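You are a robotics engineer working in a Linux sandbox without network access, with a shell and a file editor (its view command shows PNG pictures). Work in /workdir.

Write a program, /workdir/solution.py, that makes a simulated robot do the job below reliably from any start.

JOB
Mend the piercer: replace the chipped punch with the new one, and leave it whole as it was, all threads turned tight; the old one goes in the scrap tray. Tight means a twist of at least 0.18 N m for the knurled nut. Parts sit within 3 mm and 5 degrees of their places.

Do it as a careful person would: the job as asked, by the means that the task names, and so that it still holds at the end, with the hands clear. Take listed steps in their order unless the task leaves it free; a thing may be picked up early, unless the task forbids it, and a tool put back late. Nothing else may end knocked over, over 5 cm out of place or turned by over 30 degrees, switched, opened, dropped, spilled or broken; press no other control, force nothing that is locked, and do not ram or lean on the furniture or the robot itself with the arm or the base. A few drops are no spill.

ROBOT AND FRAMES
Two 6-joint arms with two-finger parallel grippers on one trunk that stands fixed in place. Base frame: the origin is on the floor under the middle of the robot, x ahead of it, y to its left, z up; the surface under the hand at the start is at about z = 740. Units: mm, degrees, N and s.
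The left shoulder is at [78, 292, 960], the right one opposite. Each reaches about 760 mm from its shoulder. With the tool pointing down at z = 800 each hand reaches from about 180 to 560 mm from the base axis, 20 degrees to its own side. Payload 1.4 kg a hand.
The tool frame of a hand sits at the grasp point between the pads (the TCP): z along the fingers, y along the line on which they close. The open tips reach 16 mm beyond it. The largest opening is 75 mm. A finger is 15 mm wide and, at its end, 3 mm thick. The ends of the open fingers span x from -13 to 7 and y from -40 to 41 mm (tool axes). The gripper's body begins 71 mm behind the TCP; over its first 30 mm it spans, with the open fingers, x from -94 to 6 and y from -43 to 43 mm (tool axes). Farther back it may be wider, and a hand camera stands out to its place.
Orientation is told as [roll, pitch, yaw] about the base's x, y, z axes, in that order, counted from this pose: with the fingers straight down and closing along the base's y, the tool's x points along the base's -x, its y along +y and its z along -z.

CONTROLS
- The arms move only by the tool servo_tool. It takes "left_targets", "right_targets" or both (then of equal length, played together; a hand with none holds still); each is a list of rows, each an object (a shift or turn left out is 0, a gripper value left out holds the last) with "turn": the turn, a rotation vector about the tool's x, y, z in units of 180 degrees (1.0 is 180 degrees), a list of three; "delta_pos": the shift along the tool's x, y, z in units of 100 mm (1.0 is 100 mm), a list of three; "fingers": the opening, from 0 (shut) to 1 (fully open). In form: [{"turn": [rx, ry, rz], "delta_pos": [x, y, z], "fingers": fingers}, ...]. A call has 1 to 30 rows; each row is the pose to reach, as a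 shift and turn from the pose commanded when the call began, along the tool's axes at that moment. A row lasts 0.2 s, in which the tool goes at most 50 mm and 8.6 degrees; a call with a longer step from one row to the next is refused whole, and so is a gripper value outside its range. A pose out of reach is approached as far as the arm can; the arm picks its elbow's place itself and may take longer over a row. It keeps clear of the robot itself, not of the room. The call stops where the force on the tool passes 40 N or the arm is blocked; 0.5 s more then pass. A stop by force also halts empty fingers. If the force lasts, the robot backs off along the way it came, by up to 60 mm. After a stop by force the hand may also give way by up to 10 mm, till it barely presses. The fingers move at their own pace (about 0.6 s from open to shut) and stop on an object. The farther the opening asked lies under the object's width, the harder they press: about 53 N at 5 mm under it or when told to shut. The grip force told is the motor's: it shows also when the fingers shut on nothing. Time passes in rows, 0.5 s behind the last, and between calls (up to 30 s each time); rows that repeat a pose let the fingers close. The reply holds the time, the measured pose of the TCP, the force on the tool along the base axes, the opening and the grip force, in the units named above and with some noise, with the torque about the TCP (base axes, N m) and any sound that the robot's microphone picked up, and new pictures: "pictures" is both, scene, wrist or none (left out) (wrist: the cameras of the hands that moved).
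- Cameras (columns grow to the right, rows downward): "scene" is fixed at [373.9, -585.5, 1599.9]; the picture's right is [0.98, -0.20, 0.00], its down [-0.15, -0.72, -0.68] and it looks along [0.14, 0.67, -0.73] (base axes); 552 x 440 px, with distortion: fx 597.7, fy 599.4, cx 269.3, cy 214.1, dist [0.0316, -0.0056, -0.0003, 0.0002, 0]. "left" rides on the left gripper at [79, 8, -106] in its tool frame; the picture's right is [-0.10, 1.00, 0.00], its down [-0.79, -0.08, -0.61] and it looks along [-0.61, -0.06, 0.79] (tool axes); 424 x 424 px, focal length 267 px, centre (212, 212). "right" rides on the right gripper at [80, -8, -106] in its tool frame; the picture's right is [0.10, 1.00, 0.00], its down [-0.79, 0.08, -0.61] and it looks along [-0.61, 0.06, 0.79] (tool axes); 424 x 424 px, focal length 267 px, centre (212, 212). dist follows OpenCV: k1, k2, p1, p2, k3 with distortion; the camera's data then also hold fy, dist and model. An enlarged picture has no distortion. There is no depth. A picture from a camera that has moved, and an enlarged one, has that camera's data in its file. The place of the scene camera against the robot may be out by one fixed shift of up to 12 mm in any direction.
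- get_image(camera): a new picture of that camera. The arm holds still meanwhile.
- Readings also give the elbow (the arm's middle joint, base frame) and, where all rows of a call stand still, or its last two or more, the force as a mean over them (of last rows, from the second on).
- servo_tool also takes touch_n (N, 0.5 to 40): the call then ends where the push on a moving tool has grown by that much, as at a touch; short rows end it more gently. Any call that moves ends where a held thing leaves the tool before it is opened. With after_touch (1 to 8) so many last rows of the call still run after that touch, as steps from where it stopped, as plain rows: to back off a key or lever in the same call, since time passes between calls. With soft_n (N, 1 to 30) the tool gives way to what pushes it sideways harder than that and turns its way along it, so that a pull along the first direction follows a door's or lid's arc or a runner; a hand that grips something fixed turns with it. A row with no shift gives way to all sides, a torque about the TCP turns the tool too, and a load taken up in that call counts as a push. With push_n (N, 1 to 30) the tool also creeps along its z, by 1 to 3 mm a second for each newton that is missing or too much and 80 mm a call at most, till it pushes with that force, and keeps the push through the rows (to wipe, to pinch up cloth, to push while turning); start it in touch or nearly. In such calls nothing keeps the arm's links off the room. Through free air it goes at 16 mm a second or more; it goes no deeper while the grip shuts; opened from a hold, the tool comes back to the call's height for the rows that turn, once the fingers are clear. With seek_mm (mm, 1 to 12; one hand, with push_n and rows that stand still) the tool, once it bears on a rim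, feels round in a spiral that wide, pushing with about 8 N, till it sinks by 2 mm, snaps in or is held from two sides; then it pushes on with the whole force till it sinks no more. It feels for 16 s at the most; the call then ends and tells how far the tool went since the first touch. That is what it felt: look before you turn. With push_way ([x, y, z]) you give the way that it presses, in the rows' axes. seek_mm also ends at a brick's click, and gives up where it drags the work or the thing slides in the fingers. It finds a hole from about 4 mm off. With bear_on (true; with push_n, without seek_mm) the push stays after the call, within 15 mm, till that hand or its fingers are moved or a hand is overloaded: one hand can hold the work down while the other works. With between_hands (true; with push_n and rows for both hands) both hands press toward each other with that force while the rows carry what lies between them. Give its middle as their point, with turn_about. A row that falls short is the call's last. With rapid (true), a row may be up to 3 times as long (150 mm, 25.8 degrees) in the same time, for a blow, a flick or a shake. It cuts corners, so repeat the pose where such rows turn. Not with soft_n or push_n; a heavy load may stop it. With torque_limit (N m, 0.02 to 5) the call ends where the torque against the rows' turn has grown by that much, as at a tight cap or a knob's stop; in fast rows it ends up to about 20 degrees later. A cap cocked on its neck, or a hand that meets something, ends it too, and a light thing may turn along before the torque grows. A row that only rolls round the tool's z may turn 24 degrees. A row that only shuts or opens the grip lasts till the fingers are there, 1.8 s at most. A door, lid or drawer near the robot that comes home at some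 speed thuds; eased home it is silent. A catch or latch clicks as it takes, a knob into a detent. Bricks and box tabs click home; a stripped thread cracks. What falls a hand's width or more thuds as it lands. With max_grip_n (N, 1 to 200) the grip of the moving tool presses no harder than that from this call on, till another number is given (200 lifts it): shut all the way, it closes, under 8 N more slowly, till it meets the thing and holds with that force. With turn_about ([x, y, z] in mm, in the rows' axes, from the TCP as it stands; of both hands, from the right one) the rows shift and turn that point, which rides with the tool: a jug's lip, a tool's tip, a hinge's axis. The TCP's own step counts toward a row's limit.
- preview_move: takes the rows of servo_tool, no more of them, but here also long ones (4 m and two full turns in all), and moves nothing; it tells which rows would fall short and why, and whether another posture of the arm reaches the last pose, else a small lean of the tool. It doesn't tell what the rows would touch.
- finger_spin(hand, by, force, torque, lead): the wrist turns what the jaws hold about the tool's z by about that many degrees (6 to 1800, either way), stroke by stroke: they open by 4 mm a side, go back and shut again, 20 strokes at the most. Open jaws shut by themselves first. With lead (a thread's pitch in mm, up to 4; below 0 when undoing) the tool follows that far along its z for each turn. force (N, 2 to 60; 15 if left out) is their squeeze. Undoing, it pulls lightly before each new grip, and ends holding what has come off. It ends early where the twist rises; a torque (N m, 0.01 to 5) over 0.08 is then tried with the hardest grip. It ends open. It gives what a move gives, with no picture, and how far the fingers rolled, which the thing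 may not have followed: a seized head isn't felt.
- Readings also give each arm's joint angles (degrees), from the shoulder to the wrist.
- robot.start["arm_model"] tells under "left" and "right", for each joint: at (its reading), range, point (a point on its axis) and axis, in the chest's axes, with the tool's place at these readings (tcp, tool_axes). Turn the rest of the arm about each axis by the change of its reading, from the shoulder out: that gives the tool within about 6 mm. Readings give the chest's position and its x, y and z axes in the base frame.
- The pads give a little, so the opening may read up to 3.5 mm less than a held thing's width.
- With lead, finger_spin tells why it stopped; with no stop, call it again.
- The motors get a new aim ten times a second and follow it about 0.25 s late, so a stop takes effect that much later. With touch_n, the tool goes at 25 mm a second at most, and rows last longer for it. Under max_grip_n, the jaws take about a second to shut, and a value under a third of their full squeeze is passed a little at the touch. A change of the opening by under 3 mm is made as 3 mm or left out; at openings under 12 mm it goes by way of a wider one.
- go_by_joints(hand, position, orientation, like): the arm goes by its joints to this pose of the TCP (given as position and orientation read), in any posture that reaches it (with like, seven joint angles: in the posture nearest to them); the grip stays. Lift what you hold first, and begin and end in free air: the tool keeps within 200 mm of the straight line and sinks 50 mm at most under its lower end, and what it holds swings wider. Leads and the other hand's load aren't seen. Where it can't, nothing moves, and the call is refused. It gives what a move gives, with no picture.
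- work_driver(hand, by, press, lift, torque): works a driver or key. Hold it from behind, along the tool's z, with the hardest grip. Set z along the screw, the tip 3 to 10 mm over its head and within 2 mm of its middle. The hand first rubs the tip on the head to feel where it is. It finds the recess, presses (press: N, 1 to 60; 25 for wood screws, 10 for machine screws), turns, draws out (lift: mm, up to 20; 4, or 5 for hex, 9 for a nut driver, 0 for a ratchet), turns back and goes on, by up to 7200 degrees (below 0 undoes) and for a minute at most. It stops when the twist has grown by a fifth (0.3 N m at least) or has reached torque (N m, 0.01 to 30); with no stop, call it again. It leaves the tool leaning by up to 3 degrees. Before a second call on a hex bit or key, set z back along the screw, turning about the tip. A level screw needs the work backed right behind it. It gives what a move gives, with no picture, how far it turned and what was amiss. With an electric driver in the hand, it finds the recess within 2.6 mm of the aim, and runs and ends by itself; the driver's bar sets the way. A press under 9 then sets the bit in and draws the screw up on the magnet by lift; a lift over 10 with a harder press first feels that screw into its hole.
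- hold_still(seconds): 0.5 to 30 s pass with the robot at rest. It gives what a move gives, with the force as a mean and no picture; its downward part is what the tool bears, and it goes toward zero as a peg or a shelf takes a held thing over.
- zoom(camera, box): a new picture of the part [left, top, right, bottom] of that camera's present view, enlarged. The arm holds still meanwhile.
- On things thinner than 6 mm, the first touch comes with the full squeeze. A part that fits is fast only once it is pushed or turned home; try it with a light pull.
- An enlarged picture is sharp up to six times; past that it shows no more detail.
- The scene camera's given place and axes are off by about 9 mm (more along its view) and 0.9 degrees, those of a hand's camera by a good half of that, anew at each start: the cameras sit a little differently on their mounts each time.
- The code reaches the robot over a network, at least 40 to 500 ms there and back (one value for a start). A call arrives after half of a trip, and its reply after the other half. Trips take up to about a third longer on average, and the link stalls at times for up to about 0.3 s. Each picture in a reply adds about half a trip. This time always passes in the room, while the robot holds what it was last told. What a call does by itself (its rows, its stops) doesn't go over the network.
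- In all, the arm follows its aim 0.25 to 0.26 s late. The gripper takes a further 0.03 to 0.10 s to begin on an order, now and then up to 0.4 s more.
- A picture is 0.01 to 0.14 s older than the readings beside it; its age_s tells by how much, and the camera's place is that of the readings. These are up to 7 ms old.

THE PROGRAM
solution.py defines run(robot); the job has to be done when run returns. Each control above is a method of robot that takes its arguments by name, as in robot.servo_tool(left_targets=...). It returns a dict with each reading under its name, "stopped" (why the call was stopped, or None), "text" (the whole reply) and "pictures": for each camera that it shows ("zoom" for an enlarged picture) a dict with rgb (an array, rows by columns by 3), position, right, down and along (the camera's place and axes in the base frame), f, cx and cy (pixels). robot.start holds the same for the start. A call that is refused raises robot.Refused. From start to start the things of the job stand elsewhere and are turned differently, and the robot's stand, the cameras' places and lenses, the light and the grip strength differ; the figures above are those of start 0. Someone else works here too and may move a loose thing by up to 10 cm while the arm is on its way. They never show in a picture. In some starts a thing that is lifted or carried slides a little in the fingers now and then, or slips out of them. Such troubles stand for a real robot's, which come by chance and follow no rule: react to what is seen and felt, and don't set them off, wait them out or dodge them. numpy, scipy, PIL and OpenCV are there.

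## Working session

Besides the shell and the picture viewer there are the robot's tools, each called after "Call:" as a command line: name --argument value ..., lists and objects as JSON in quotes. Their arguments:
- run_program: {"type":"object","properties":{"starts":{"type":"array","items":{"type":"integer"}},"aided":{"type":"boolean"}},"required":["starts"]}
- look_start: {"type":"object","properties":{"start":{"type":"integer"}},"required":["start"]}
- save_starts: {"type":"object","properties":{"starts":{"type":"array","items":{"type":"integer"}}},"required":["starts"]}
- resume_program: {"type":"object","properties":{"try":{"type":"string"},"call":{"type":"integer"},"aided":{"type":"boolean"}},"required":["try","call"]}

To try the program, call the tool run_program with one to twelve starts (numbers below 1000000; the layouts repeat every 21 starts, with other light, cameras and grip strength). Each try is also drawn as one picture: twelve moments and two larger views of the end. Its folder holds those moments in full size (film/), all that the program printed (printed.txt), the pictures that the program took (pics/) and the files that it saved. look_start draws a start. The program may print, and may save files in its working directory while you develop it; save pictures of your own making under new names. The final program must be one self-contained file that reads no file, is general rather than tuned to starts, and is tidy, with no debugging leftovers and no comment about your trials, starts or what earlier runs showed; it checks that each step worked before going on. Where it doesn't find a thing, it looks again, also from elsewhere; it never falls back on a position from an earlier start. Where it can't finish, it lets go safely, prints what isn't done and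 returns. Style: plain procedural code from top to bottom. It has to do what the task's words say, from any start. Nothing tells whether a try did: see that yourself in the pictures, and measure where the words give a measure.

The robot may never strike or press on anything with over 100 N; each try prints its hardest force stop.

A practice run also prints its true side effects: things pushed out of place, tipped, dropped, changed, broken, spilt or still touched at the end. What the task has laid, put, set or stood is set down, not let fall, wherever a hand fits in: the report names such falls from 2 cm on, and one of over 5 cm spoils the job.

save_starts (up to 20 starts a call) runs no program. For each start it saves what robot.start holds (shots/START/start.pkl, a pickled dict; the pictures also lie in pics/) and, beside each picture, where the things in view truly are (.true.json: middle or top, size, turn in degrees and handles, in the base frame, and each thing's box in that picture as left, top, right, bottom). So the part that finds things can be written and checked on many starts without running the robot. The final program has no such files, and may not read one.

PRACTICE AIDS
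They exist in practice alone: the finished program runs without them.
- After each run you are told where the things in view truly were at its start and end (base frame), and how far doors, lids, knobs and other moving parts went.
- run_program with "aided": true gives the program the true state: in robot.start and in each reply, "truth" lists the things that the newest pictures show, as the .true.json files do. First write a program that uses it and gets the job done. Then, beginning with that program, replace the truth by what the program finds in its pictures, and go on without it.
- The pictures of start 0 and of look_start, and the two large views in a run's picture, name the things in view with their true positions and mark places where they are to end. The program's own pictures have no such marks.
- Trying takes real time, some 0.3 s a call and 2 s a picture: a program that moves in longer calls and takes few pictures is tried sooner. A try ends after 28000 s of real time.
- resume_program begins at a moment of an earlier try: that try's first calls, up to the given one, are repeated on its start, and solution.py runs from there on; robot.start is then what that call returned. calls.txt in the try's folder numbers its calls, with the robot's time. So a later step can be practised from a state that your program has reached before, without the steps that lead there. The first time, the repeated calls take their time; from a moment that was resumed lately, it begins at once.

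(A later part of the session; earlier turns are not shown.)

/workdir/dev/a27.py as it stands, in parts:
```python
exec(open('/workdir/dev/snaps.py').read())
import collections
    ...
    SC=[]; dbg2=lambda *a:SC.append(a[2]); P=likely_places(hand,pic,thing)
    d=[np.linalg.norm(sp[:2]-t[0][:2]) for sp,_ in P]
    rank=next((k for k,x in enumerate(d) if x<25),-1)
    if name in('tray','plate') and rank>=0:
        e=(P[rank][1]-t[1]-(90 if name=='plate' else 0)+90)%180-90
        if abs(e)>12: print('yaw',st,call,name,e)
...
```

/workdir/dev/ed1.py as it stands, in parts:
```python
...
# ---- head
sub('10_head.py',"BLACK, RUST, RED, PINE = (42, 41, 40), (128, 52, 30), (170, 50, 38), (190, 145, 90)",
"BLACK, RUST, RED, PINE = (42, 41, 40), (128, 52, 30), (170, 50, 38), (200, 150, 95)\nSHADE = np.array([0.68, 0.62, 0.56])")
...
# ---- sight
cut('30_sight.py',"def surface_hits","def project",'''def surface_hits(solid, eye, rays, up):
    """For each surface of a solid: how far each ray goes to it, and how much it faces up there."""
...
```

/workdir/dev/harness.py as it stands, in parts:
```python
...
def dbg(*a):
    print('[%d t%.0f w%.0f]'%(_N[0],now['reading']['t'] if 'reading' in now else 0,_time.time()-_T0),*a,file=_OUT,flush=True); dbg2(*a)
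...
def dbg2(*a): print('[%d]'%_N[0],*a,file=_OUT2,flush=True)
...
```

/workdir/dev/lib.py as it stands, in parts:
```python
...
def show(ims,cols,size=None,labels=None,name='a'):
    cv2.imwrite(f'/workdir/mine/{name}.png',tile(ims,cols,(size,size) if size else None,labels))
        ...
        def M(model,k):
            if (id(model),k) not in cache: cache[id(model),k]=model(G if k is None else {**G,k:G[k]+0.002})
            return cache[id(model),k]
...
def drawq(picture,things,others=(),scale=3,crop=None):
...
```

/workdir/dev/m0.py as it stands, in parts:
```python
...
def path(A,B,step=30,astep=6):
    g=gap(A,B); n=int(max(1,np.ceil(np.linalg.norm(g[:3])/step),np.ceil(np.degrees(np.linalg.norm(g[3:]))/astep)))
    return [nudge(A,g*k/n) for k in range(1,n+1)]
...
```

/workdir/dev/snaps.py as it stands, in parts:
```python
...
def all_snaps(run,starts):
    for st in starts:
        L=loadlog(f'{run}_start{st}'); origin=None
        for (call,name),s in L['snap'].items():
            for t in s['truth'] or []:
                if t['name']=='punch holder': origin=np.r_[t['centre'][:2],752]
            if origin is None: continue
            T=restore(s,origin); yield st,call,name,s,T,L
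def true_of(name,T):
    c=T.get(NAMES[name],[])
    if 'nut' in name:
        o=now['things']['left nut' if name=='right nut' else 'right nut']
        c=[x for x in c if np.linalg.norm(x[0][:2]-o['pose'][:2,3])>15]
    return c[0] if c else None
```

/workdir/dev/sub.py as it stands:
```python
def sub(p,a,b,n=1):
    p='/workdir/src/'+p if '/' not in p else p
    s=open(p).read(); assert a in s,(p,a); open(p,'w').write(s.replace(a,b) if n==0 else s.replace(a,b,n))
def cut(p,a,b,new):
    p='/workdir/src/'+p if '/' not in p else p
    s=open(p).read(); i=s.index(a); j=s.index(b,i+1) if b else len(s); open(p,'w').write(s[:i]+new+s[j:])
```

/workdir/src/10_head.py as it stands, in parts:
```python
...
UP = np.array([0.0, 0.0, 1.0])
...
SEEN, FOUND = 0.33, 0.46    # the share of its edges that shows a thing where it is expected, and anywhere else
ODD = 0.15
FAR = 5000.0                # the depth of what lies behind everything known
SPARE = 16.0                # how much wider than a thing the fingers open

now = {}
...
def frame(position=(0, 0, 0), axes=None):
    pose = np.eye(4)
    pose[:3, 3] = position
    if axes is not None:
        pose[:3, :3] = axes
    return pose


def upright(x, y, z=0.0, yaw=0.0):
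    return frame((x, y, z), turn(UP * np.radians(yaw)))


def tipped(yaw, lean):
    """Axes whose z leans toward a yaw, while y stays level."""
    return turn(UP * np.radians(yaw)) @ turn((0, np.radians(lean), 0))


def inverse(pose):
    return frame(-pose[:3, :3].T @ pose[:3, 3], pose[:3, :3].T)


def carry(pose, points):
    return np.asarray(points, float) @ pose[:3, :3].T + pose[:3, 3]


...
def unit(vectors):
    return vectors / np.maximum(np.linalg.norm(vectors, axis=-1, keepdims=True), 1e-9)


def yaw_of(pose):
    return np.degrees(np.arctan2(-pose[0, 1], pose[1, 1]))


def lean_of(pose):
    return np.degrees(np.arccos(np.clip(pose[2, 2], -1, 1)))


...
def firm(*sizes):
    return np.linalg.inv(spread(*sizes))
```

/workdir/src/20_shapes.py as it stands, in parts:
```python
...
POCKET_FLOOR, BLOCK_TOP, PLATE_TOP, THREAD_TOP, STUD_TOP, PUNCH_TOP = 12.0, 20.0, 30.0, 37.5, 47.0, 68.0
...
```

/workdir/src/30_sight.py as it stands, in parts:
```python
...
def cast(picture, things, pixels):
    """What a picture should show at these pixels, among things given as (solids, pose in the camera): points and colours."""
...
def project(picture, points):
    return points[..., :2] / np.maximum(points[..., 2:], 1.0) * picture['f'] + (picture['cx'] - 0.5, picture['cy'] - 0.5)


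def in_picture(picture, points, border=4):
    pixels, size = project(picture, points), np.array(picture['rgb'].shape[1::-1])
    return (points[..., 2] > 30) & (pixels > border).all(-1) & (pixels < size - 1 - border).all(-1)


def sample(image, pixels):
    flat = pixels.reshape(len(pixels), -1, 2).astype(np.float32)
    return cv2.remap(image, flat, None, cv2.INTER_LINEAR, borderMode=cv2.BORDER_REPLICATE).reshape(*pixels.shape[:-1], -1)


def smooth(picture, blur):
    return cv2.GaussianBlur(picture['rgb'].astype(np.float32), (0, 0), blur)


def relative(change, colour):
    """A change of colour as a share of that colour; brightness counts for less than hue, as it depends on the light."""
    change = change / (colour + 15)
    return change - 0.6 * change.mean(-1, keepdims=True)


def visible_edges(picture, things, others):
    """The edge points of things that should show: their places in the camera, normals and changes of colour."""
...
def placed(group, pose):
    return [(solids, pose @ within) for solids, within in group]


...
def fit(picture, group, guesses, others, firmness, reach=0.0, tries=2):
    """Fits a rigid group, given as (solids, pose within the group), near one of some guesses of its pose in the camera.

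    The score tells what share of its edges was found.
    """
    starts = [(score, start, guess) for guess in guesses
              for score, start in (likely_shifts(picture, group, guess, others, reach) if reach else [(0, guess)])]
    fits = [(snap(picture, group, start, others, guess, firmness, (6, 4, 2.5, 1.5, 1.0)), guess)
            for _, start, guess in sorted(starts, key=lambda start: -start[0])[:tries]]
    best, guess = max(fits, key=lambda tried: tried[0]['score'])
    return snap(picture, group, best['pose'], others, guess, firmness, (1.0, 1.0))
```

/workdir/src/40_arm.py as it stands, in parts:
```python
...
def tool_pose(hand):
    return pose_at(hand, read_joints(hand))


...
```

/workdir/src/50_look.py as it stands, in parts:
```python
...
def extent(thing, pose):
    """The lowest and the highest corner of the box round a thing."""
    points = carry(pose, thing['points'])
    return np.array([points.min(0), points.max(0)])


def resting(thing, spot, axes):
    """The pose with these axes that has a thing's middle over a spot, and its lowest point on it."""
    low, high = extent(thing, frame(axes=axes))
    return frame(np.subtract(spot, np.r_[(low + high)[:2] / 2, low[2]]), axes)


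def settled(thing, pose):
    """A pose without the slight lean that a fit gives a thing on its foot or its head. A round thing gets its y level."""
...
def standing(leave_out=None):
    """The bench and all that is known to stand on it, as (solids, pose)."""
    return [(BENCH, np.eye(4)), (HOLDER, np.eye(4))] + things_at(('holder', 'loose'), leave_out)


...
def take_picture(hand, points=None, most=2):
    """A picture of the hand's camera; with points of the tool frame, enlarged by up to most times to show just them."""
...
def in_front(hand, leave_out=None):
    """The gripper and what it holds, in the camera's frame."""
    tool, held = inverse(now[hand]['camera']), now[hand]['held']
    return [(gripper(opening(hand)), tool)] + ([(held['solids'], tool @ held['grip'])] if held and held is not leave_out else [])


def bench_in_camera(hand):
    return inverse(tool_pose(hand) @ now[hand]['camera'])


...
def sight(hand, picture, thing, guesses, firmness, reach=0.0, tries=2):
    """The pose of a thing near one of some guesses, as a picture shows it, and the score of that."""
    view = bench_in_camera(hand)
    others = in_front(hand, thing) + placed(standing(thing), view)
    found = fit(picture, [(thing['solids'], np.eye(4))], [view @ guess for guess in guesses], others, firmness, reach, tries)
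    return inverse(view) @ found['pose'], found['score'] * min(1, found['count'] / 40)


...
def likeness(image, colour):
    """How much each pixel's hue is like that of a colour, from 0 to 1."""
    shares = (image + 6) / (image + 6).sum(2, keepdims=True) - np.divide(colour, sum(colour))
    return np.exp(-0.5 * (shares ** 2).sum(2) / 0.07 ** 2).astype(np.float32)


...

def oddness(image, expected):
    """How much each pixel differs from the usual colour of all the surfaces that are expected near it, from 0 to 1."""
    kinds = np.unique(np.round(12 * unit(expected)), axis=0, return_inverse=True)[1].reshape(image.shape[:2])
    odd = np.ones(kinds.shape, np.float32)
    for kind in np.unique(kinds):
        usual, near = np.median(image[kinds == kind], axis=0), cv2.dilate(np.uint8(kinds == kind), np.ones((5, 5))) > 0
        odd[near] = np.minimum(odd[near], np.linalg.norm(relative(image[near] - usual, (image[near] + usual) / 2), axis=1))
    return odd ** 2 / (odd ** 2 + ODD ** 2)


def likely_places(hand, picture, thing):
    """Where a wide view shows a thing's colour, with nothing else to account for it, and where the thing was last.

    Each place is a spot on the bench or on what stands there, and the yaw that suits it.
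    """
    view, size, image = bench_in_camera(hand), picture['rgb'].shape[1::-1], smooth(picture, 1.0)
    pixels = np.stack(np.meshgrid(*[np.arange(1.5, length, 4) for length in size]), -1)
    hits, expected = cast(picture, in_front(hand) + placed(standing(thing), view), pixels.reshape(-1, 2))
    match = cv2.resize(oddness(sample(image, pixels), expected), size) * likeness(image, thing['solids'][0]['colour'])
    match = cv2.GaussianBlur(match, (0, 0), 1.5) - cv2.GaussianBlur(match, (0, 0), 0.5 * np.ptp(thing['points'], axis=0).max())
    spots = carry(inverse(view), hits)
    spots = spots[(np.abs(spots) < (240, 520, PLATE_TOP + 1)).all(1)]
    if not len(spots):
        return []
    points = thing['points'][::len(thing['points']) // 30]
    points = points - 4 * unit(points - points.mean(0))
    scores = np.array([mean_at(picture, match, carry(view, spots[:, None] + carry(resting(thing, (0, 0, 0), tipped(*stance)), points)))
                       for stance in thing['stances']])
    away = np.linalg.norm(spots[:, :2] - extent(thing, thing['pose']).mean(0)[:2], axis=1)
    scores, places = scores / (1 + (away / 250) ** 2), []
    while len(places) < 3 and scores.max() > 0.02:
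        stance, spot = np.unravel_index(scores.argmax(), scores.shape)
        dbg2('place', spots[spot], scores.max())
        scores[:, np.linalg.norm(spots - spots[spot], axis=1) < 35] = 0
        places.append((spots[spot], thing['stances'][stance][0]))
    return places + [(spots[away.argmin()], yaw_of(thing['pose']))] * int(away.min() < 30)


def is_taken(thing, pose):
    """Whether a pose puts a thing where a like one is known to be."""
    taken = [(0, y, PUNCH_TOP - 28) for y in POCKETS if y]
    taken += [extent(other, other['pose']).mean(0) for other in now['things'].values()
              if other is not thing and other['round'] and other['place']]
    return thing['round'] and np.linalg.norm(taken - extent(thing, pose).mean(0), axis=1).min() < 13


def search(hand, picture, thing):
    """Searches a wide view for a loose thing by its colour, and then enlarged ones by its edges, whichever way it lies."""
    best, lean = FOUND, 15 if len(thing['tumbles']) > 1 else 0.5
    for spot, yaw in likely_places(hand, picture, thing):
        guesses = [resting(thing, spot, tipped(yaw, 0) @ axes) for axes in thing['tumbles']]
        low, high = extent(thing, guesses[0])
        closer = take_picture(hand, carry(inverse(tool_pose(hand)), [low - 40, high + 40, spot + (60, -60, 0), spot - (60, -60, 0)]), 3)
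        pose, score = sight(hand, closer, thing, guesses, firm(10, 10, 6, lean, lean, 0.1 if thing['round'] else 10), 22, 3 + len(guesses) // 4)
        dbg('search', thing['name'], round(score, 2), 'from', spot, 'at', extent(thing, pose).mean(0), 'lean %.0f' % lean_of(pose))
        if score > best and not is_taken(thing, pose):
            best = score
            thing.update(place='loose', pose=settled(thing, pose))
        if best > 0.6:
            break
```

View /workdir/mine/a.png

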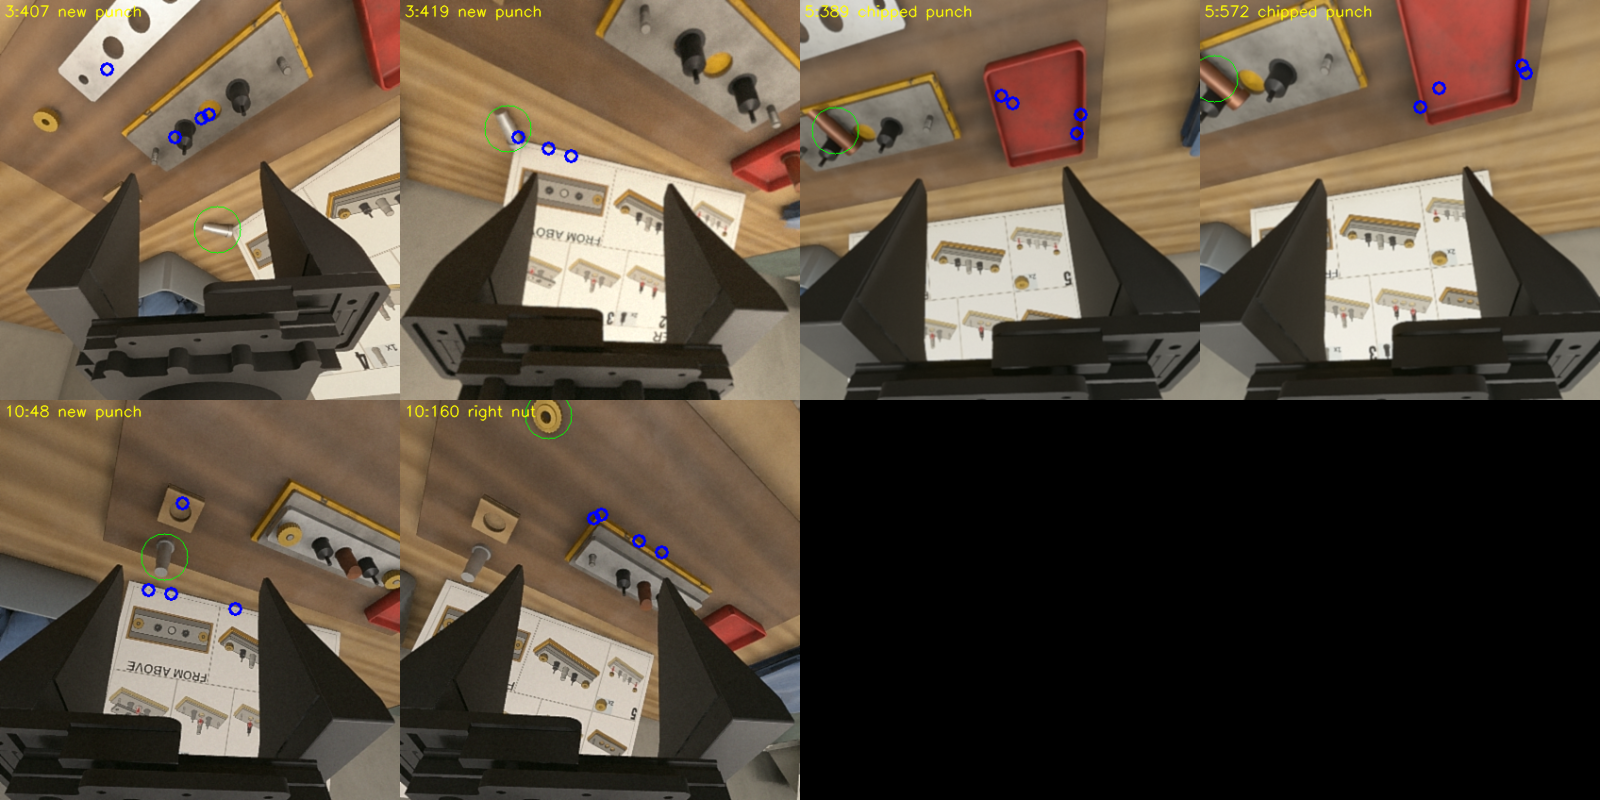

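```bash
cd /workdir && python3 - <<'E'
import sys; sys.path.insert(0,'/workdir/dev')
from sub import *
cut('50_look.py',"    match = cv2.resize(oddness","    spots = carry(inverse(view), hits)","""    colour, span = thing['solids'][0]['colour'], np.ptp(thing['points'], axis=0)
    odd = cv2.morphologyEx(oddness(sample(image, pixels), expected), cv2.MORPH_TOPHAT, np.ones((int(0.2 * span[0]) * 2 + 1,) * 2))
    odd *= 1 - 0.7 * cv2.dilate(likeness(expected.reshape(*odd.shape, 3), colour), np.ones((3, 3)))
    match = cv2.resize(odd, size) * likeness(image, colour)
    match = cv2.GaussianBlur(match, (0, 0), 1.5) - cv2.GaussianBlur(match, (0, 0), 0.5 * span.max())
""")
sub('50_look.py',"len(places) < 3","len(places) < 4")
E
time python3 dev/a27.py
```

```text
('chipped punch', 'lying') 0:0.08(21) -1:0.00(0) -1:0.00(0) 0:0.11(1) 0:0.25(22) 0:0.23(20) 0:0.26(23) 0:0.21(20) 1:0.15(8) 0:0.26(8) 0:0.31(25) 0:0.18(16) 1:0.15(15) 0:0.14(22) 0:0.15(7) 0:0.15(9) 0:0.14(23)
('chipped punch', 'up') 0:0.35(4) 0:0.29(4) -1:0.00(0) 0:0.18(3) 0:0.20(5) 0:0.17(7) 3:0.07(6) 0:0.18(16) 0:0.19(3)
('left nut', 'lying') 0:0.34(3)
('left nut', 'up') 0:0.37(2) 0:0.26(4) 0:0.27(6) 0:0.25(5) 0:0.30(5) 0:0.31(5) 0:0.27(4) 0:0.32(5)
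('new punch', 'lying') 1:0.21(22) 2:0.32(13) 1:0.29(21) 1:0.30(5) 1:0.29(22) 4:0.00(23)
('new punch', 'up') 2:0.15(1) 1:0.14(18) 1:0.21(4) 0:0.22(2) -1:0.00(0) 1:0.21(2) 0:0.20(14) -1:0.00(0)
('plate', 'up') 0:0.31(16) 0:0.38(1) 0:0.43(3) 0:0.46(3) 0:0.46(3) 0:0.46(3) 0:0.46(2) 0:0.45(1) 0:0.45(2)
('right nut', 'up') 0:0.35(4) 0:0.35(5) 0:0.30(5) 0:0.22(5) 0:0.15(3)
('stand', 'up') 2:0.06(9) 3:0.05(11) 2:0.06(11) 1:0.07(9) 2:0.06(8) 2:0.05(8) 2:0.06(7) 2:0.05(12)
('tray', 'up') 0:0.25(4) 0:0.30(4) 0:0.19(2) 0:0.27(2) 0:0.27(4) 0:0.16(5) 0:0.22(8) 0:0.15(10)
real	0m30.205s
user	0m28.594s
sys	0m1.723s
```

```bash
cd /workdir && cat > dev/a28.py <<'E'
exec(open('/workdir/dev/snaps.py').read())
_m=mean_at; M=[None]
def mean_at(p,im,pts): M[0]=im; return _m(p,im,pts)
ims=[];done=set()
for st,call,name,s,T,L in all_snaps('024',(0,3,7,11,10)):
    if name=='new punch' and st not in done or (st,call)==(11,446):
        done.add(st); hand,pic=s['hand'],s['picture']
        P=likely_places(hand,pic,now['things'][name]); im=pic['rgb'][:,:,::-1].copy()
        for k,(sp,_) in enumerate(P): cv2.putText(im,str(k),tuple(int(x) for x in project(pic,carry(bench_in_camera(hand),sp[None]))[0]),0,0.6,(255,0,0),2)
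        ims+=[im,cv2.cvtColor(np.uint8(np.clip(M[0]*600,0,255)),cv2.COLOR_GRAY2BGR)]
show(ims,4,380)
E
python3 dev/a28.py
```

```text
(no output)
```

View /workdir/mine/a.png

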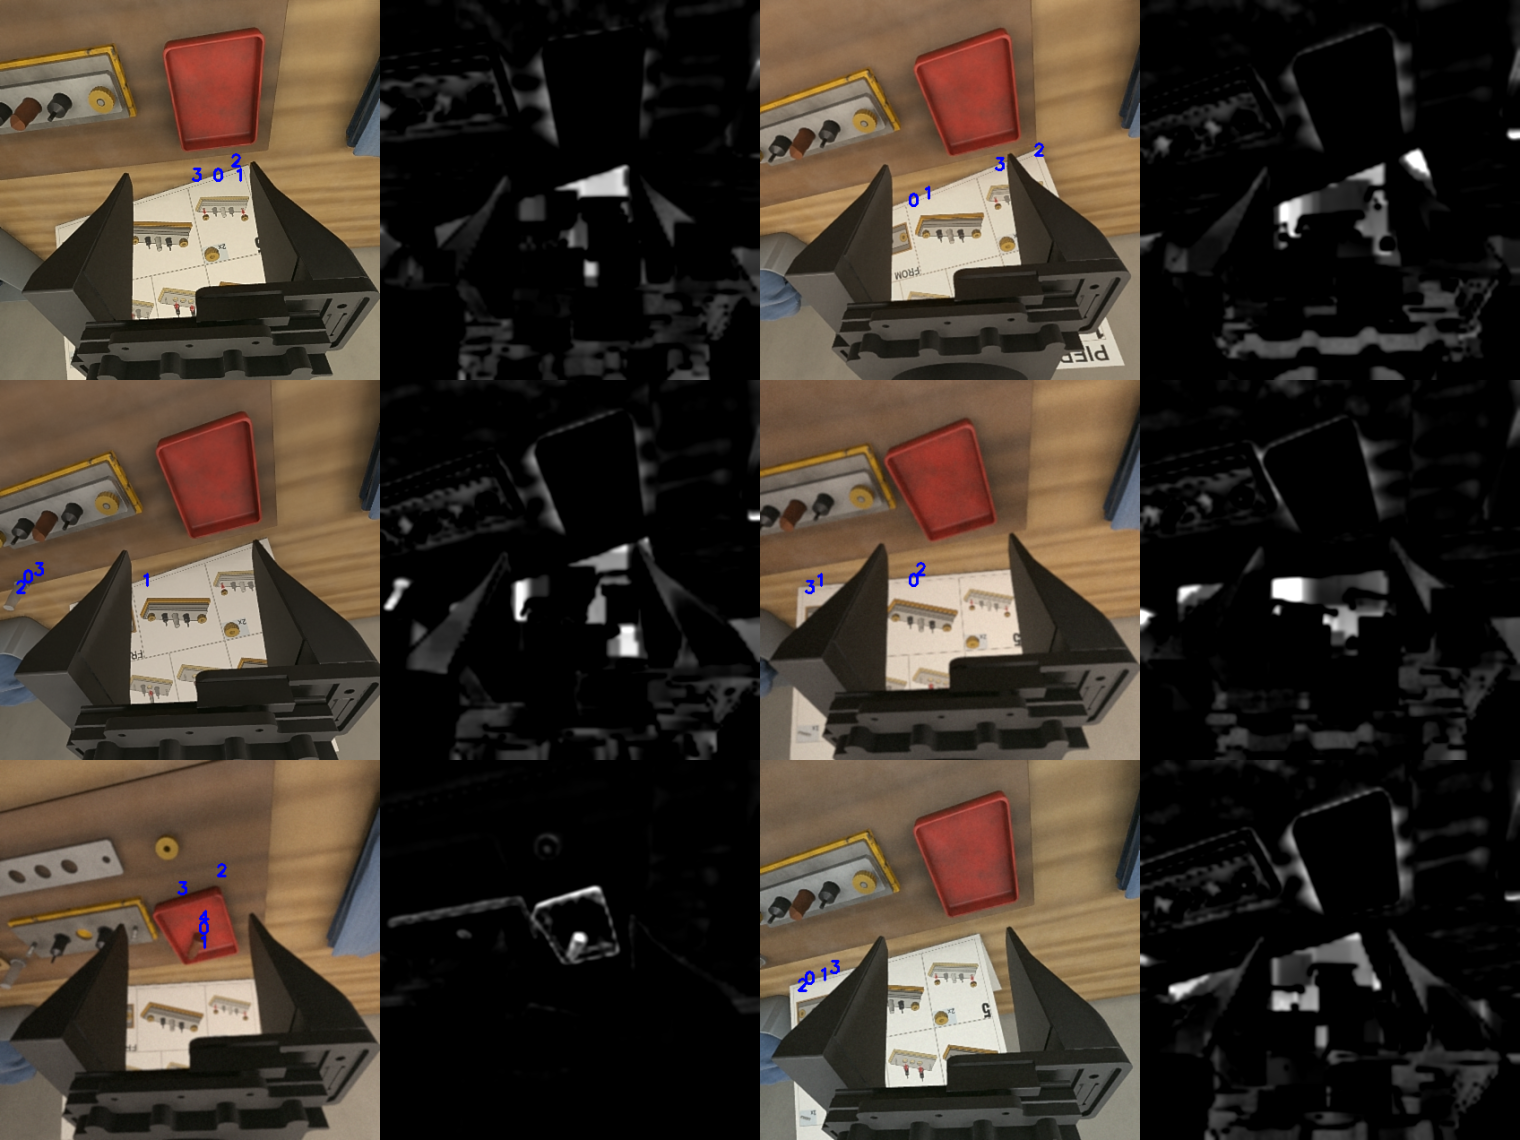

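```bash
cd /workdir && python3 - <<'E'
import sys; sys.path.insert(0,'/workdir/dev')
from sub import *
cut('50_look.py',"    colour, span = thing","    if not len(spots)","""    colour, spots = thing['solids'][0]['colour'], carry(inverse(view), hits)
    odd = oddness(sample(image, pixels), expected)
    odd *= 1 - 0.6 * cv2.dilate(likeness(expected.reshape(*odd.shape, 3), colour), np.ones((3, 3)))
    odd *= np.interp(carry(now[hand]['bench'], spots)[:, 0], (REACH - 20, REACH + 20), (1, 0.2)).reshape(odd.shape)
    match = cv2.resize(odd, size) * likeness(image, colour)
    match = cv2.GaussianBlur(match, (0, 0), 1.5) - cv2.GaussianBlur(match, (0, 0), 0.5 * np.ptp(thing['points'], axis=0).max())
    spots = spots[(np.abs(spots) < (240, 520, PLATE_TOP + 1)).all(1)]
""")
sub('10_head.py',"ODD = 0.15\n","ODD = 0.15\nREACH = 660.0\n")
E
time python3 dev/a27.py
```

```text
('chipped punch', 'lying') 0:0.11(21) -1:0.00(0) -1:0.00(0) 0:0.12(1) 0:0.29(22) 0:0.27(20) 0:0.29(23) 0:0.24(23) 1:0.16(8) 0:0.28(8) 0:0.32(25) 0:0.23(16) 0:0.19(12) 0:0.16(22) 0:0.16(7) 0:0.16(9) 0:0.16(22)
('chipped punch', 'up') 0:0.37(4) 0:0.36(4) 0:0.24(3) 0:0.30(3) 0:0.30(5) 0:0.29(7) 0:0.20(0) 0:0.23(16) 0:0.30(3)
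('left nut', 'lying') 0:0.35(3)
('left nut', 'up') 0:0.38(2) 0:0.28(4) 0:0.37(6) 0:0.30(5) 0:0.31(5) 0:0.33(5) 0:0.29(4) 0:0.32(5)
('new punch', 'lying') -1:0.00(0) -1:0.00(0) 4:0.00(21) 3:0.05(5) 3:0.05(5) 3:0.05(5)
('new punch', 'up') 0:0.24(1) 0:0.24(18) 0:0.30(4) 0:0.20(10) 0:0.24(9) 0:0.21(2) 0:0.28(14) 0:0.24(16)
('plate', 'up') 0:0.39(16) 0:0.44(1) 0:0.44(3) 0:0.47(3) 0:0.48(3) 0:0.47(3) 0:0.48(2) 0:0.46(1) 0:0.46(2)
('right nut', 'up') 0:0.37(3) 0:0.37(5) 0:0.34(5) 0:0.31(5) 0:0.16(3)
('stand', 'up') 1:0.09(9) 1:0.08(11) 1:0.08(11) 1:0.09(9) 1:0.09(8) 1:0.08(8) 1:0.09(7) 2:0.07(12)
('tray', 'up') 0:0.27(4) 0:0.31(4) 0:0.21(2) 0:0.28(2) 0:0.29(4) 0:0.18(5) 0:0.22(8) 0:0.15(10)
real	0m30.686s
user	0m29.394s
sys	0m1.639s
```

```bash
cd /workdir && python3 - <<'E'
import sys; sys.path.insert(0,'/workdir/dev')
from sub import *
sub('50_look.py',"""Each place is a spot on the bench or on what stands there, and the yaw that suits it.
    \"\"\"""","""Each place is a pose of the thing, on the bench or on what stands there.
    \"\"\"""")
cut('50_look.py',"    scores = np.array([mean_at(picture, match, carry(view, spots[:, None] + carry(resting","def is_taken","""    stances = [resting(thing, (0, 0, 0), tipped(yaw, lean)) for yaw, lean in thing['stances']]
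    scores = np.array([mean_at(picture, match, carry(view, spots[:, None] + carry(stance, points))) for stance in stances])
    away = np.linalg.norm(spots[:, :2] - extent(thing, thing['pose']).mean(0)[:2], axis=1)
    scores, places = scores / (1 + (away / 250) ** 2), []
    while len(places) < 4 and scores.max() > 0.03:
        stance, spot = np.unravel_index(scores.argmax(), scores.shape)
        dbg2('place', spots[spot], scores.max())
        scores[:, np.linalg.norm(spots - spots[spot], axis=1) < 35] = 0
        places.append(frame(spots[spot]) @ stances[stance])
    return places + [resting(thing, spots[away.argmin()], tipped(yaw_of(thing['pose']), 0))] * int(away.min() < 30)


def tumbled(hand, thing, place):
    \"\"\"The ways that a thing may lie, each on the same support as a place and in line with it from the hand's camera.\"\"\"
    box = extent(thing, place)
    ray = box.mean(0) - (tool_pose(hand) @ now[hand]['camera'])[:3, 3]
    poses = [resting(thing, (*box.mean(0)[:2], box[0, 2]), tipped(yaw_of(place), 0) @ axes) for axes in thing['tumbles']]
    return [frame((ray / ray[2] - UP) * (extent(thing, pose) - box).mean(0)[2]) @ pose for pose in poses]


""")
cut('50_look.py',"def search(hand",None,'''def search(hand, picture, thing):
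    """Searches a wide view for a loose thing by its colour, and then enlarged ones by its edges, whichever way it lies."""
    best, lean = FOUND, 15 if len(thing['tumbles']) > 1 else 0.5
    for place in likely_places(hand, picture, thing):
        guesses = tumbled(hand, thing, place)
        closer = take_picture(hand, carry(inverse(tool_pose(hand)), carry(place, thing['points'] + 35 * unit(thing['points'] - thing['points'].mean(0)))), 4)
        pose, score = sight(hand, closer, thing, guesses, firm(10, 10, 3, lean, lean, 0.1 if thing['round'] else 10), 16, 3 + len(guesses) // 4)
        dbg('search', thing['name'], round(score, 2), 'from', place[:3, 3], 'at', extent(thing, pose).mean(0), 'lean %.0f' % lean_of(pose))
        if score > best and not is_taken(thing, pose):
            best = score
            thing.update(place='loose', pose=settled(thing, pose))
        if best > 0.6:
            break
''')
sub('30_sight.py',"key=lambda tried: tried[0]['score'])","key=lambda tried: (tried[0]['score'] - 0.35) * (tried[0]['count'] + 1))")
E
sed -i 's/for sp,_ in P/for sp in [extent(thing,p).mean(0) for p in P]/g; s/e=(P\[rank\]\[1\]/e=(yaw_of(P[rank])/' dev/a27.py
cat > dev/a29.py <<'E'
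# second stage on stored zooms
exec(open('/workdir/dev/snaps.py').read())
import collections
SOL={'NUT':'nut','OLD_PUNCH':'chipped punch','NEW_PUNCH':'new punch','PLATE':'plate','TRAY':'tray','STAND':'stand'}
rng=np.random.default_rng(0); res=collections.defaultdict(list); seen=set(); ims=[]; labs=[]
only=sys.argv[1].split(','); starts=[int(x) for x in sys.argv[2:]]
for st,call,name,s,T,L in all_snaps('024',starts):
    hand,thing=s['hand'],now['things'][name]; t=true_of(name,T)
    if name.split()[-1] not in only and name.split()[0] not in only: continue
    c=call
    for f in L['fits']:
        if not(f['call']==c+2 and f['reach']==22 and SOL[f['name']] in name): continue
        c+=2; pic=f['picture']; view=bench_in_camera(hand)
        old=inverse(view)@f['guess'][0]; mid=extent(thing,old).mean(0)
        true=t is not None and in_picture(pic,carry(view,t[0][None]),50)[0]
        if true: place=frame(t[0]+(*rng.normal(0,4,2),0)-mid)@old; place=resting(thing,(*extent(thing,place).mean(0)[:2],old[2,3]),old[:3,:3]); 
        else: place=old
        if true and thing['round']:
            eye=inverse(view)[:3,3]; ray=t[0]-eye; place=frame((ray/ray[2]-UP)*(extent(thing,place).mean(0)[2]-t[0][2]))@place
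        if true and name=='tray': place=upright(*place[:2,3],0,t[1]+rng.normal(0,4))
        key=(st,name,true,tuple(np.round(extent(thing,place).mean(0)/25)),tuple(np.round(tool_pose(hand)[:3,3]/40)))
        if key in seen: continue
        seen.add(key)
        guesses=tumbled(hand,thing,place); lean=15 if len(thing['tumbles'])>1 else 0.5
        pose,score=sight(hand,pic,thing,guesses,firm(10,10,3,lean,lean,0.1 if thing['round'] else 10),16,3+len(guesses)//4)
        if true:
            d=np.linalg.norm(extent(thing,pose).mean(0)-t[0]); res[name,'T'].append('%.2f(d%.0f l%.0f/%d)'%(score,d,lean_of(pose),t[2]))
            bad=score<0.5 or d>9 or thing['round'] and abs(lean_of(pose)-t[2])>20
        else: res[name,'F'].append('%.2f%s'%(score,'x'*int(is_taken(thing,pose)))); bad=score>0.44 and not is_taken(thing,pose)
        if bad: ims.append(drawq(pic,[(thing['solids'],view@pose)],in_front(hand)+placed(standing(thing),view),3,25)); labs.append('%d:%d %s %.2f'%(st,c,true,score))
for k in sorted(res): print(k,*res[k])
if ims: show(ims[:15],5,300,labs[:15])
E
(python3 dev/a29.py nut,new,plate,tray,stand 0 3 7 10 13 > /tmp/o1 2>&1; cp mine/a.png mine/b.png) & time python3 dev/a29.py chipped 5 7 11 19 13 3; wait; cat /tmp/o1
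```

```text
('left nut', 'T') 0.74(d3 l1/0) 0.73(d4 l1/0) 0.74(d7 l1/0) 0.73(d1 l1/0) 0.63(d4 l92/90) 0.71(d5 l1/180) 0.62(d2 l51/180) 0.70(d2 l1/0) 0.65(d2 l1/0)
('new punch', 'F') 0.29 0.27 0.28 0.15 0.25 0.01 0.15 0.15 0.27 0.00 0.25 0.24 0.13 0.23 0.20 0.25 0.22 0.13 0.69 0.30 0.21 0.36 0.09 0.26 0.32
('new punch', 'T') 0.65(d2 l1/0) 0.61(d2 l0/0) 0.61(d3 l1/0) 0.37(d7 l92/95) 0.35(d18 l91/95) 0.41(d4 l93/95) 0.41(d2 l94/95) 0.41(d2 l95/95) 0.35(d7 l93/95) 0.39(d4 l93/95) 0.41(d1 l94/95) 0.64(d1 l0/0) 0.64(d1 l1/0)
('plate', 'T') 0.86(d1 l0/180) 0.95(d1 l0/0) 0.92(d2 l0/0) 0.81(d1 l0/180) 0.86(d1 l0/180) 0.89(d1 l1/0) 0.83(d2 l1/0)
('right nut', 'F') 0.23 0.18 0.42 0.23 0.40 0.26 0.42 0.21 0.48 0.00 0.45 0.30 0.38 0.49 0.21 0.05 0.11 0.17 0.26 0.18 0.27 0.52 0.41 0.35 0.33 0.47 0.49 0.29 0.47 0.59 0.67
('right nut', 'T') 0.79(d2 l3/0) 0.00(d904 l97/90) 0.17(d946 l125/90) 0.24(d854 l86/90) 0.14(d848 l87/90) 0.02(d886 l88/90) 0.02(d894 l74/90) 0.13(d881 l85/90) 0.18(d915 l97/90) 0.15(d848 l100/90) 0.11(d844 l94/90) 0.02(d888 l76/90) 0.05(d872 l77/90) 0.04(d854 l87/90) 0.18(d868 l88/90) 0.73(d5 l1/0) 0.75(d3 l1/0)
('stand', 'F') 0.16 0.15 0.09 0.12 0.20 0.10 0.15 0.06 0.00 0.15 0.08 0.00 0.21 0.11 0.00 0.14 0.20 0.06 0.24 0.08 0.04 0.13 0.10 0.05 0.08 0.00 0.05 0.11 0.15 0.05
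('stand', 'T') 0.94(d2 l0/0) 0.71(d1 l0/0) 0.93(d1 l0/0) 0.94(d1 l0/0) 0.93(d3 l0/0)
('tray', 'T') 0.70(d2 l1/0) 0.74(d1 l1/0) 0.74(d1 l1/0) 0.74(d1 l1/0) 0.73(d2 l1/0) 0.69(d2 l1/0) 0.70(d3 l1/0)Traceback (most recent call last):
  File "/workdir/dev/a29.py", line 30, in <module>
    if bad: ims.append(drawq(pic,[(thing['solids'],view@pose)],in_front(hand)+placed(standing(thing),view),3,25)); labs.append('%d:%d %s %.2f'%(st,c,true,score))
                       ~~~~~^^^^^^^^^^^^^^^^^^^^^^^^^^^^^^^^^^^^^^^^^^^^^^^^^^^^^^^^^^^^^^^^^^^^^^^^^^^^^^^^^^^^
  File "<string>", line 54, in drawq
  File "<string>", line 324, in nearby_edges
  File "<string>", line 279, in sample
ValueError: cannot reshape array of size 0 into shape (0,newaxis,2)

real	1m24.407s
user	1m18.496s
sys	0m4.343s
```

```bash
cd /workdir && sed -i 's/        if bad: ims/        if bad and score>0.3: ims/; s/true=t is not None and in_pic/true=t is not None and t[0][2]>-50 and in_pic/' dev/a29.py && time python3 dev/a29.py chipped 5 7 11 19 13 3; python3 -c "
import cv2,numpy as np
a=cv2.imread('mine/a.png');b=cv2.imread('mine/b.png');cv2.imwrite('mine/a.png',np.vstack([a[:600],b]))"
```

```text
('chipped punch', 'F') 0.00 0.20 0.09 0.14 0.00 0.03 0.00 0.00 0.00 0.31 0.00 0.11 0.02 0.05 0.00 0.00 0.00 0.05 0.01 0.00 0.00 0.01 0.00 0.00 0.06 0.00 0.00 0.41 0.45 0.25 0.00 0.00 0.00 0.05 0.00 0.31 0.00 0.00 0.05 0.00 0.06 0.07 0.26 0.00 0.00 0.23 0.00 0.00 0.00 0.00 0.00 0.11 0.00 0.00 0.57 0.50 0.55 0.54 0.46 0.53 0.09 0.30 0.00 0.09 0.00 0.00 0.00 0.09 0.21 0.00 0.00 0.00 0.45 0.24 0.00 0.15 0.00 0.06 0.00 0.00 0.00 0.00 0.00 0.00 0.40 0.32
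('chipped punch', 'T') 0.50(d6 l91/95) 0.47(d5 l91/95) 0.52(d4 l93/95) 0.38(d12 l95/95) 0.37(d11 l87/95) 0.45(d6 l94/95) 0.51(d4 l95/95) 0.44(d6 l89/95) 0.37(d26 l100/95) 0.45(d40 l95/95) 0.00(d23 l0/95) 0.48(d8 l7/0) 0.50(d8 l6/0) 0.48(d10 l7/0) 0.31(d14 l13/0) 0.51(d6 l4/0) 0.48(d4 l6/0)
real	2m13.431s
user	2m9.210s
sys	0m4.682s
```

View /workdir/mine/a.png

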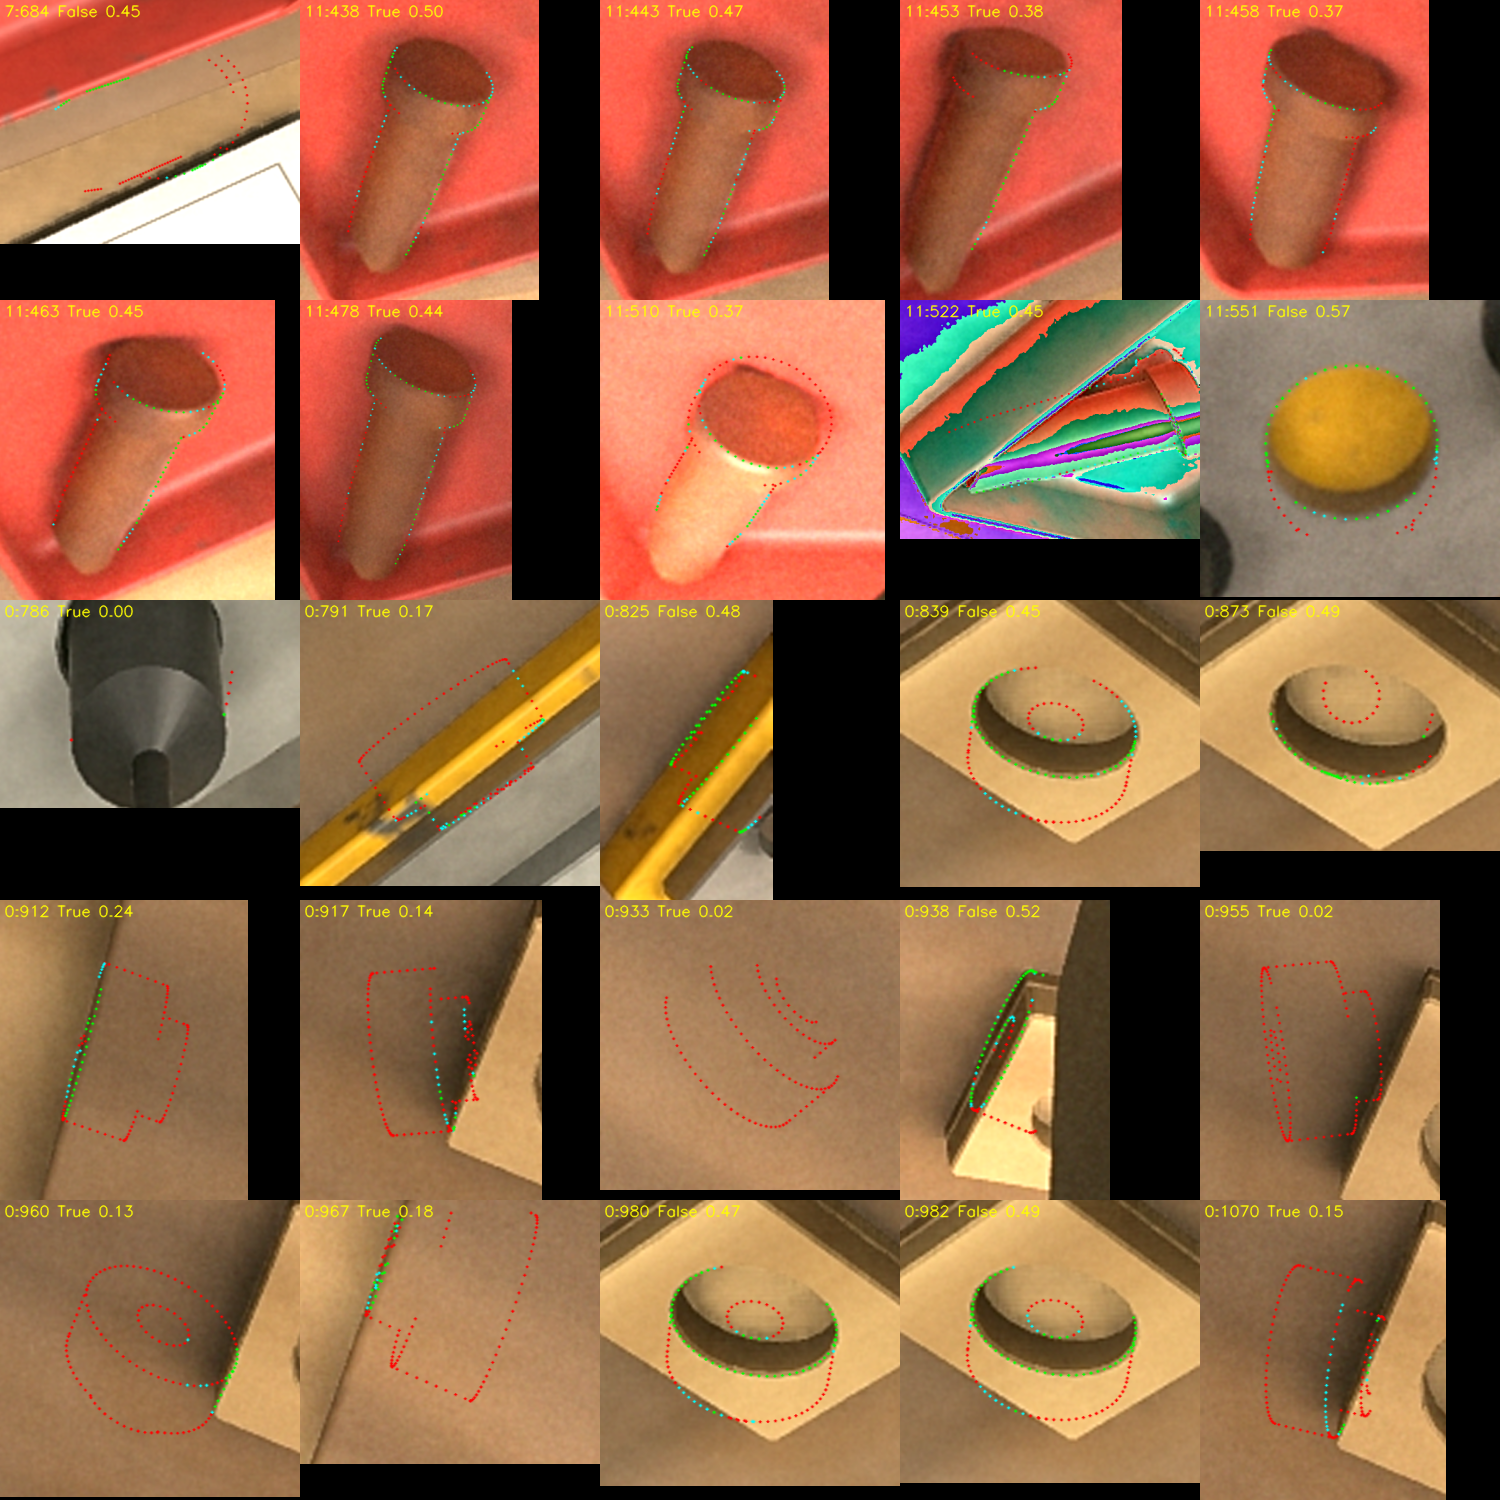

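```bash
cd /workdir && python3 - <<'E'
import sys; sys.path.insert(0,'/workdir/dev')
from sub import *
cut('50_look.py','def oddness',"    if not len(spots)",'''def oddness(hand, picture, thing):
    """Compares every fourth pixel with what is known to be there, apart from a thing.

    It gives those pixels, the points and colours that are expected there, and how odd each pixel is, from 0 to 1.
    """
    pixels = np.stack(np.meshgrid(*[np.arange(1.5, length, 4) for length in picture['rgb'].shape[1::-1]]), -1)
    hits, expected = cast(picture, in_front(hand) + placed(standing(thing), bench_in_camera(hand)), pixels.reshape(-1, 2))
    image, odd = sample(smooth(picture, 1.0), pixels), np.ones(pixels.shape[:2], np.float32)
    kinds = np.unique(np.round(12 * unit(expected)), axis=0, return_inverse=True)[1].reshape(odd.shape)
    for kind in np.unique(kinds):
        usual, near = np.median(image[kinds == kind], axis=0), cv2.dilate(np.uint8(kinds == kind), np.ones((5, 5))) > 0
        odd[near] = np.minimum(odd[near], np.linalg.norm(relative(image[near] - usual, (image[near] + usual) / 2), axis=1))
    return pixels.reshape(-1, 2), hits, expected.reshape(image.shape), odd ** 2 / (odd ** 2 + ODD ** 2)


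def stands_out(hand, picture, thing, pose):
    """How odd the pixels are, on average, that a thing covers at a pose."""
    pixels, hits, _, odd = oddness(hand, picture, thing)
    covered = cast(picture, [(thing['solids'], bench_in_camera(hand) @ pose)], pixels)[0][:, 2] < hits[:, 2]
    return odd.ravel()[covered].sum() / (covered.sum() + 20)


def likely_places(hand, picture, thing):
    """Where a wide view shows a thing's colour, with nothing else to account for it, and where the thing was last.

    Each place is a pose of the thing, on the bench or on what stands there.
    """
    view, colour, (_, hits, expected, odd) = bench_in_camera(hand), thing['solids'][0]['colour'], oddness(hand, picture, thing)
    spots = carry(inverse(view), hits)
    odd *= 1 - 0.6 * cv2.dilate(likeness(expected, colour), np.ones((3, 3)))
    odd *= np.interp(carry(now[hand]['bench'], spots)[:, 0], (REACH - 20, REACH + 20), (1, 0.2)).reshape(odd.shape)
    match = cv2.resize(odd, picture['rgb'].shape[1::-1]) * likeness(smooth(picture, 1.0), colour)
    match = cv2.GaussianBlur(match, (0, 0), 1.5) - cv2.GaussianBlur(match, (0, 0), 0.5 * np.ptp(thing['points'], axis=0).max())
    spots = spots[(np.abs(spots) < (240, 520, PLATE_TOP + 1)).all(1)]
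''')
E
sed -i "s/^        if true:\$/        so=stands_out(hand,pic,thing,pose)\n        if true:/; s/'%.2f(d%.0f l%.0f\/%d)'%(score,/'%.2f|%.2f(d%.0f l%.0f\/%d)'%(score,so,/; s/else: res\[name,'F'\].append('%.2f%s'%(score,/else: res[name,'F'].append('' if score<0.3 else '%.2f|%.2f%s'%(score,so,/; s/print(k,\*res\[k\])/print(k,*[x for x in res[k] if x])/" dev/a29.py
(python3 dev/a29.py nut,new,plate,tray,stand 0 3 7 10 13 > /tmp/o1 2>&1; cp mine/a.png mine/b.png) & python3 dev/a29.py chipped 5 7 11 19 13 3; wait; cat /tmp/o1
```

```text
('chipped punch', 'F') 0.31|0.30 0.41|0.34 0.45|0.31 0.31|0.23 0.57|0.35 0.50|0.31 0.55|0.35 0.54|0.34 0.46|0.33 0.53|0.32 0.30|0.31 0.45|0.33 0.40|0.30 0.32|0.25
('chipped punch', 'T') 0.50|0.74(d6 l91/95) 0.47|0.75(d5 l91/95) 0.52|0.72(d4 l93/95) 0.38|0.73(d12 l95/95) 0.37|0.73(d11 l87/95) 0.45|0.75(d6 l94/95) 0.51|0.76(d4 l95/95) 0.44|0.71(d6 l89/95) 0.37|0.73(d26 l100/95) 0.45|0.61(d40 l95/95) 0.00|0.00(d23 l0/95) 0.48|0.79(d8 l7/0) 0.50|0.79(d8 l6/0) 0.48|0.78(d10 l7/0) 0.31|0.73(d14 l13/0) 0.51|0.75(d6 l4/0) 0.48|0.78(d4 l6/0)
('left nut', 'T') 0.74|0.82(d3 l1/0) 0.73|0.80(d4 l1/0) 0.74|0.81(d4 l1/0) 0.73|0.82(d1 l1/0) 0.62|0.84(d2 l91/90) 0.73|0.82(d6 l34/180) 0.72|0.81(d7 l34/180) 0.70|0.81(d2 l0/0) 0.66|0.82(d3 l1/0)
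('new punch', 'F') 0.69|0.60 0.36|0.76 0.32|0.34
('new punch', 'T') 0.65|0.54(d2 l1/0) 0.61|0.59(d2 l0/0) 0.61|0.55(d3 l1/0) 0.65|0.69(d7 l96/95) 0.40|0.72(d3 l94/95) 0.41|0.73(d4 l95/95) 0.41|0.72(d2 l95/95) 0.36|0.73(d5 l93/95) 0.48|0.74(d8 l95/95) 0.38|0.73(d1 l94/95) 0.39|0.73(d2 l94/95) 0.38|0.73(d4 l93/95) 0.64|0.59(d1 l0/0) 0.63|0.57(d1 l1/0)
('plate', 'T') 0.86|0.85(d1 l0/180) 0.95|0.85(d1 l0/0) 0.91|0.82(d2 l0/0) 0.82|0.80(d1 l0/180) 0.85|0.80(d1 l0/180) 0.85|0.80(d1 l0/180) 0.89|0.82(d1 l0/0) 0.90|0.83(d1 l1/0)
('right nut', 'F') 0.42|0.24 0.40|0.23 0.42|0.10 0.48|0.63 0.45|0.23 0.38|0.39 0.49|0.29 0.31|0.16 0.34|0.14 0.32|0.14 0.37|0.25 0.52|0.20 0.41|0.35 0.34|0.13 0.36|0.13 0.35|0.13 0.35|0.25 0.33|0.34 0.47|0.24 0.49|0.24 0.37|0.34 0.33|0.40 0.51|0.38 0.45|0.32 0.32|0.38 0.47|0.31 0.47|0.25 0.59|0.28 0.67|0.77
('right nut', 'T') 0.79|0.81(d2 l3/0) 0.71|0.80(d2 l1/0) 0.76|0.80(d6 l1/0)
('stand', 'F')
('stand', 'T') 0.94|0.49(d2 l0/0) 0.71|0.47(d1 l0/0) 0.69|0.51(d2 l0/0) 0.94|0.49(d1 l0/0) 0.93|0.55(d3 l0/0)
('tray', 'T') 0.70|0.74(d2 l1/0) 0.73|0.76(d1 l1/0) 0.74|0.78(d1 l1/0) 0.73|0.76(d2 l1/0) 0.69|0.72(d2 l1/0)
```

```bash
cd /workdir && cat > dev/a30.py <<'E'
exec(open('/workdir/dev/snaps.py').read())
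ims=[];labs=[];n=0
for st,call,name,s,T,L in all_snaps('024',[10,13,0]):
    hand,thing=s['hand'],now['things'][name]; t=true_of(name,T)
    if 'nut' not in name or t is None or t[0][2]<-50: continue
    for f in L['fits']:
        if not(f['call']==call+2 and f['reach']==22): continue
        pic=f['picture']; view=bench_in_camera(hand)
        if not in_picture(pic,carry(view,t[0][None]),50)[0] or st!=10 and n>3 or n>5: continue
        n+=1
        for lean in (0,180):
            pose,sc=sight(hand,pic,thing,[resting(thing,t[0]-(0,0,7.5),tipped(0,lean))],firm(10,10,3,1,1,.1),10,3)
            oth=in_front(hand)+placed(standing(thing),view)
            ims.append(drawq(pic,[(thing['solids'],view@pose)],oth,4,15)); labs.append('%d:%d T%d h%d %.2f n%d'%(st,call,t[2],lean,sc,len(visible_edges(pic,[(thing['solids'],view@pose)],oth)[0])))
show(ims[:12],4,380,labs[:12])
E
python3 dev/a30.py
```

```text
(no output)
```

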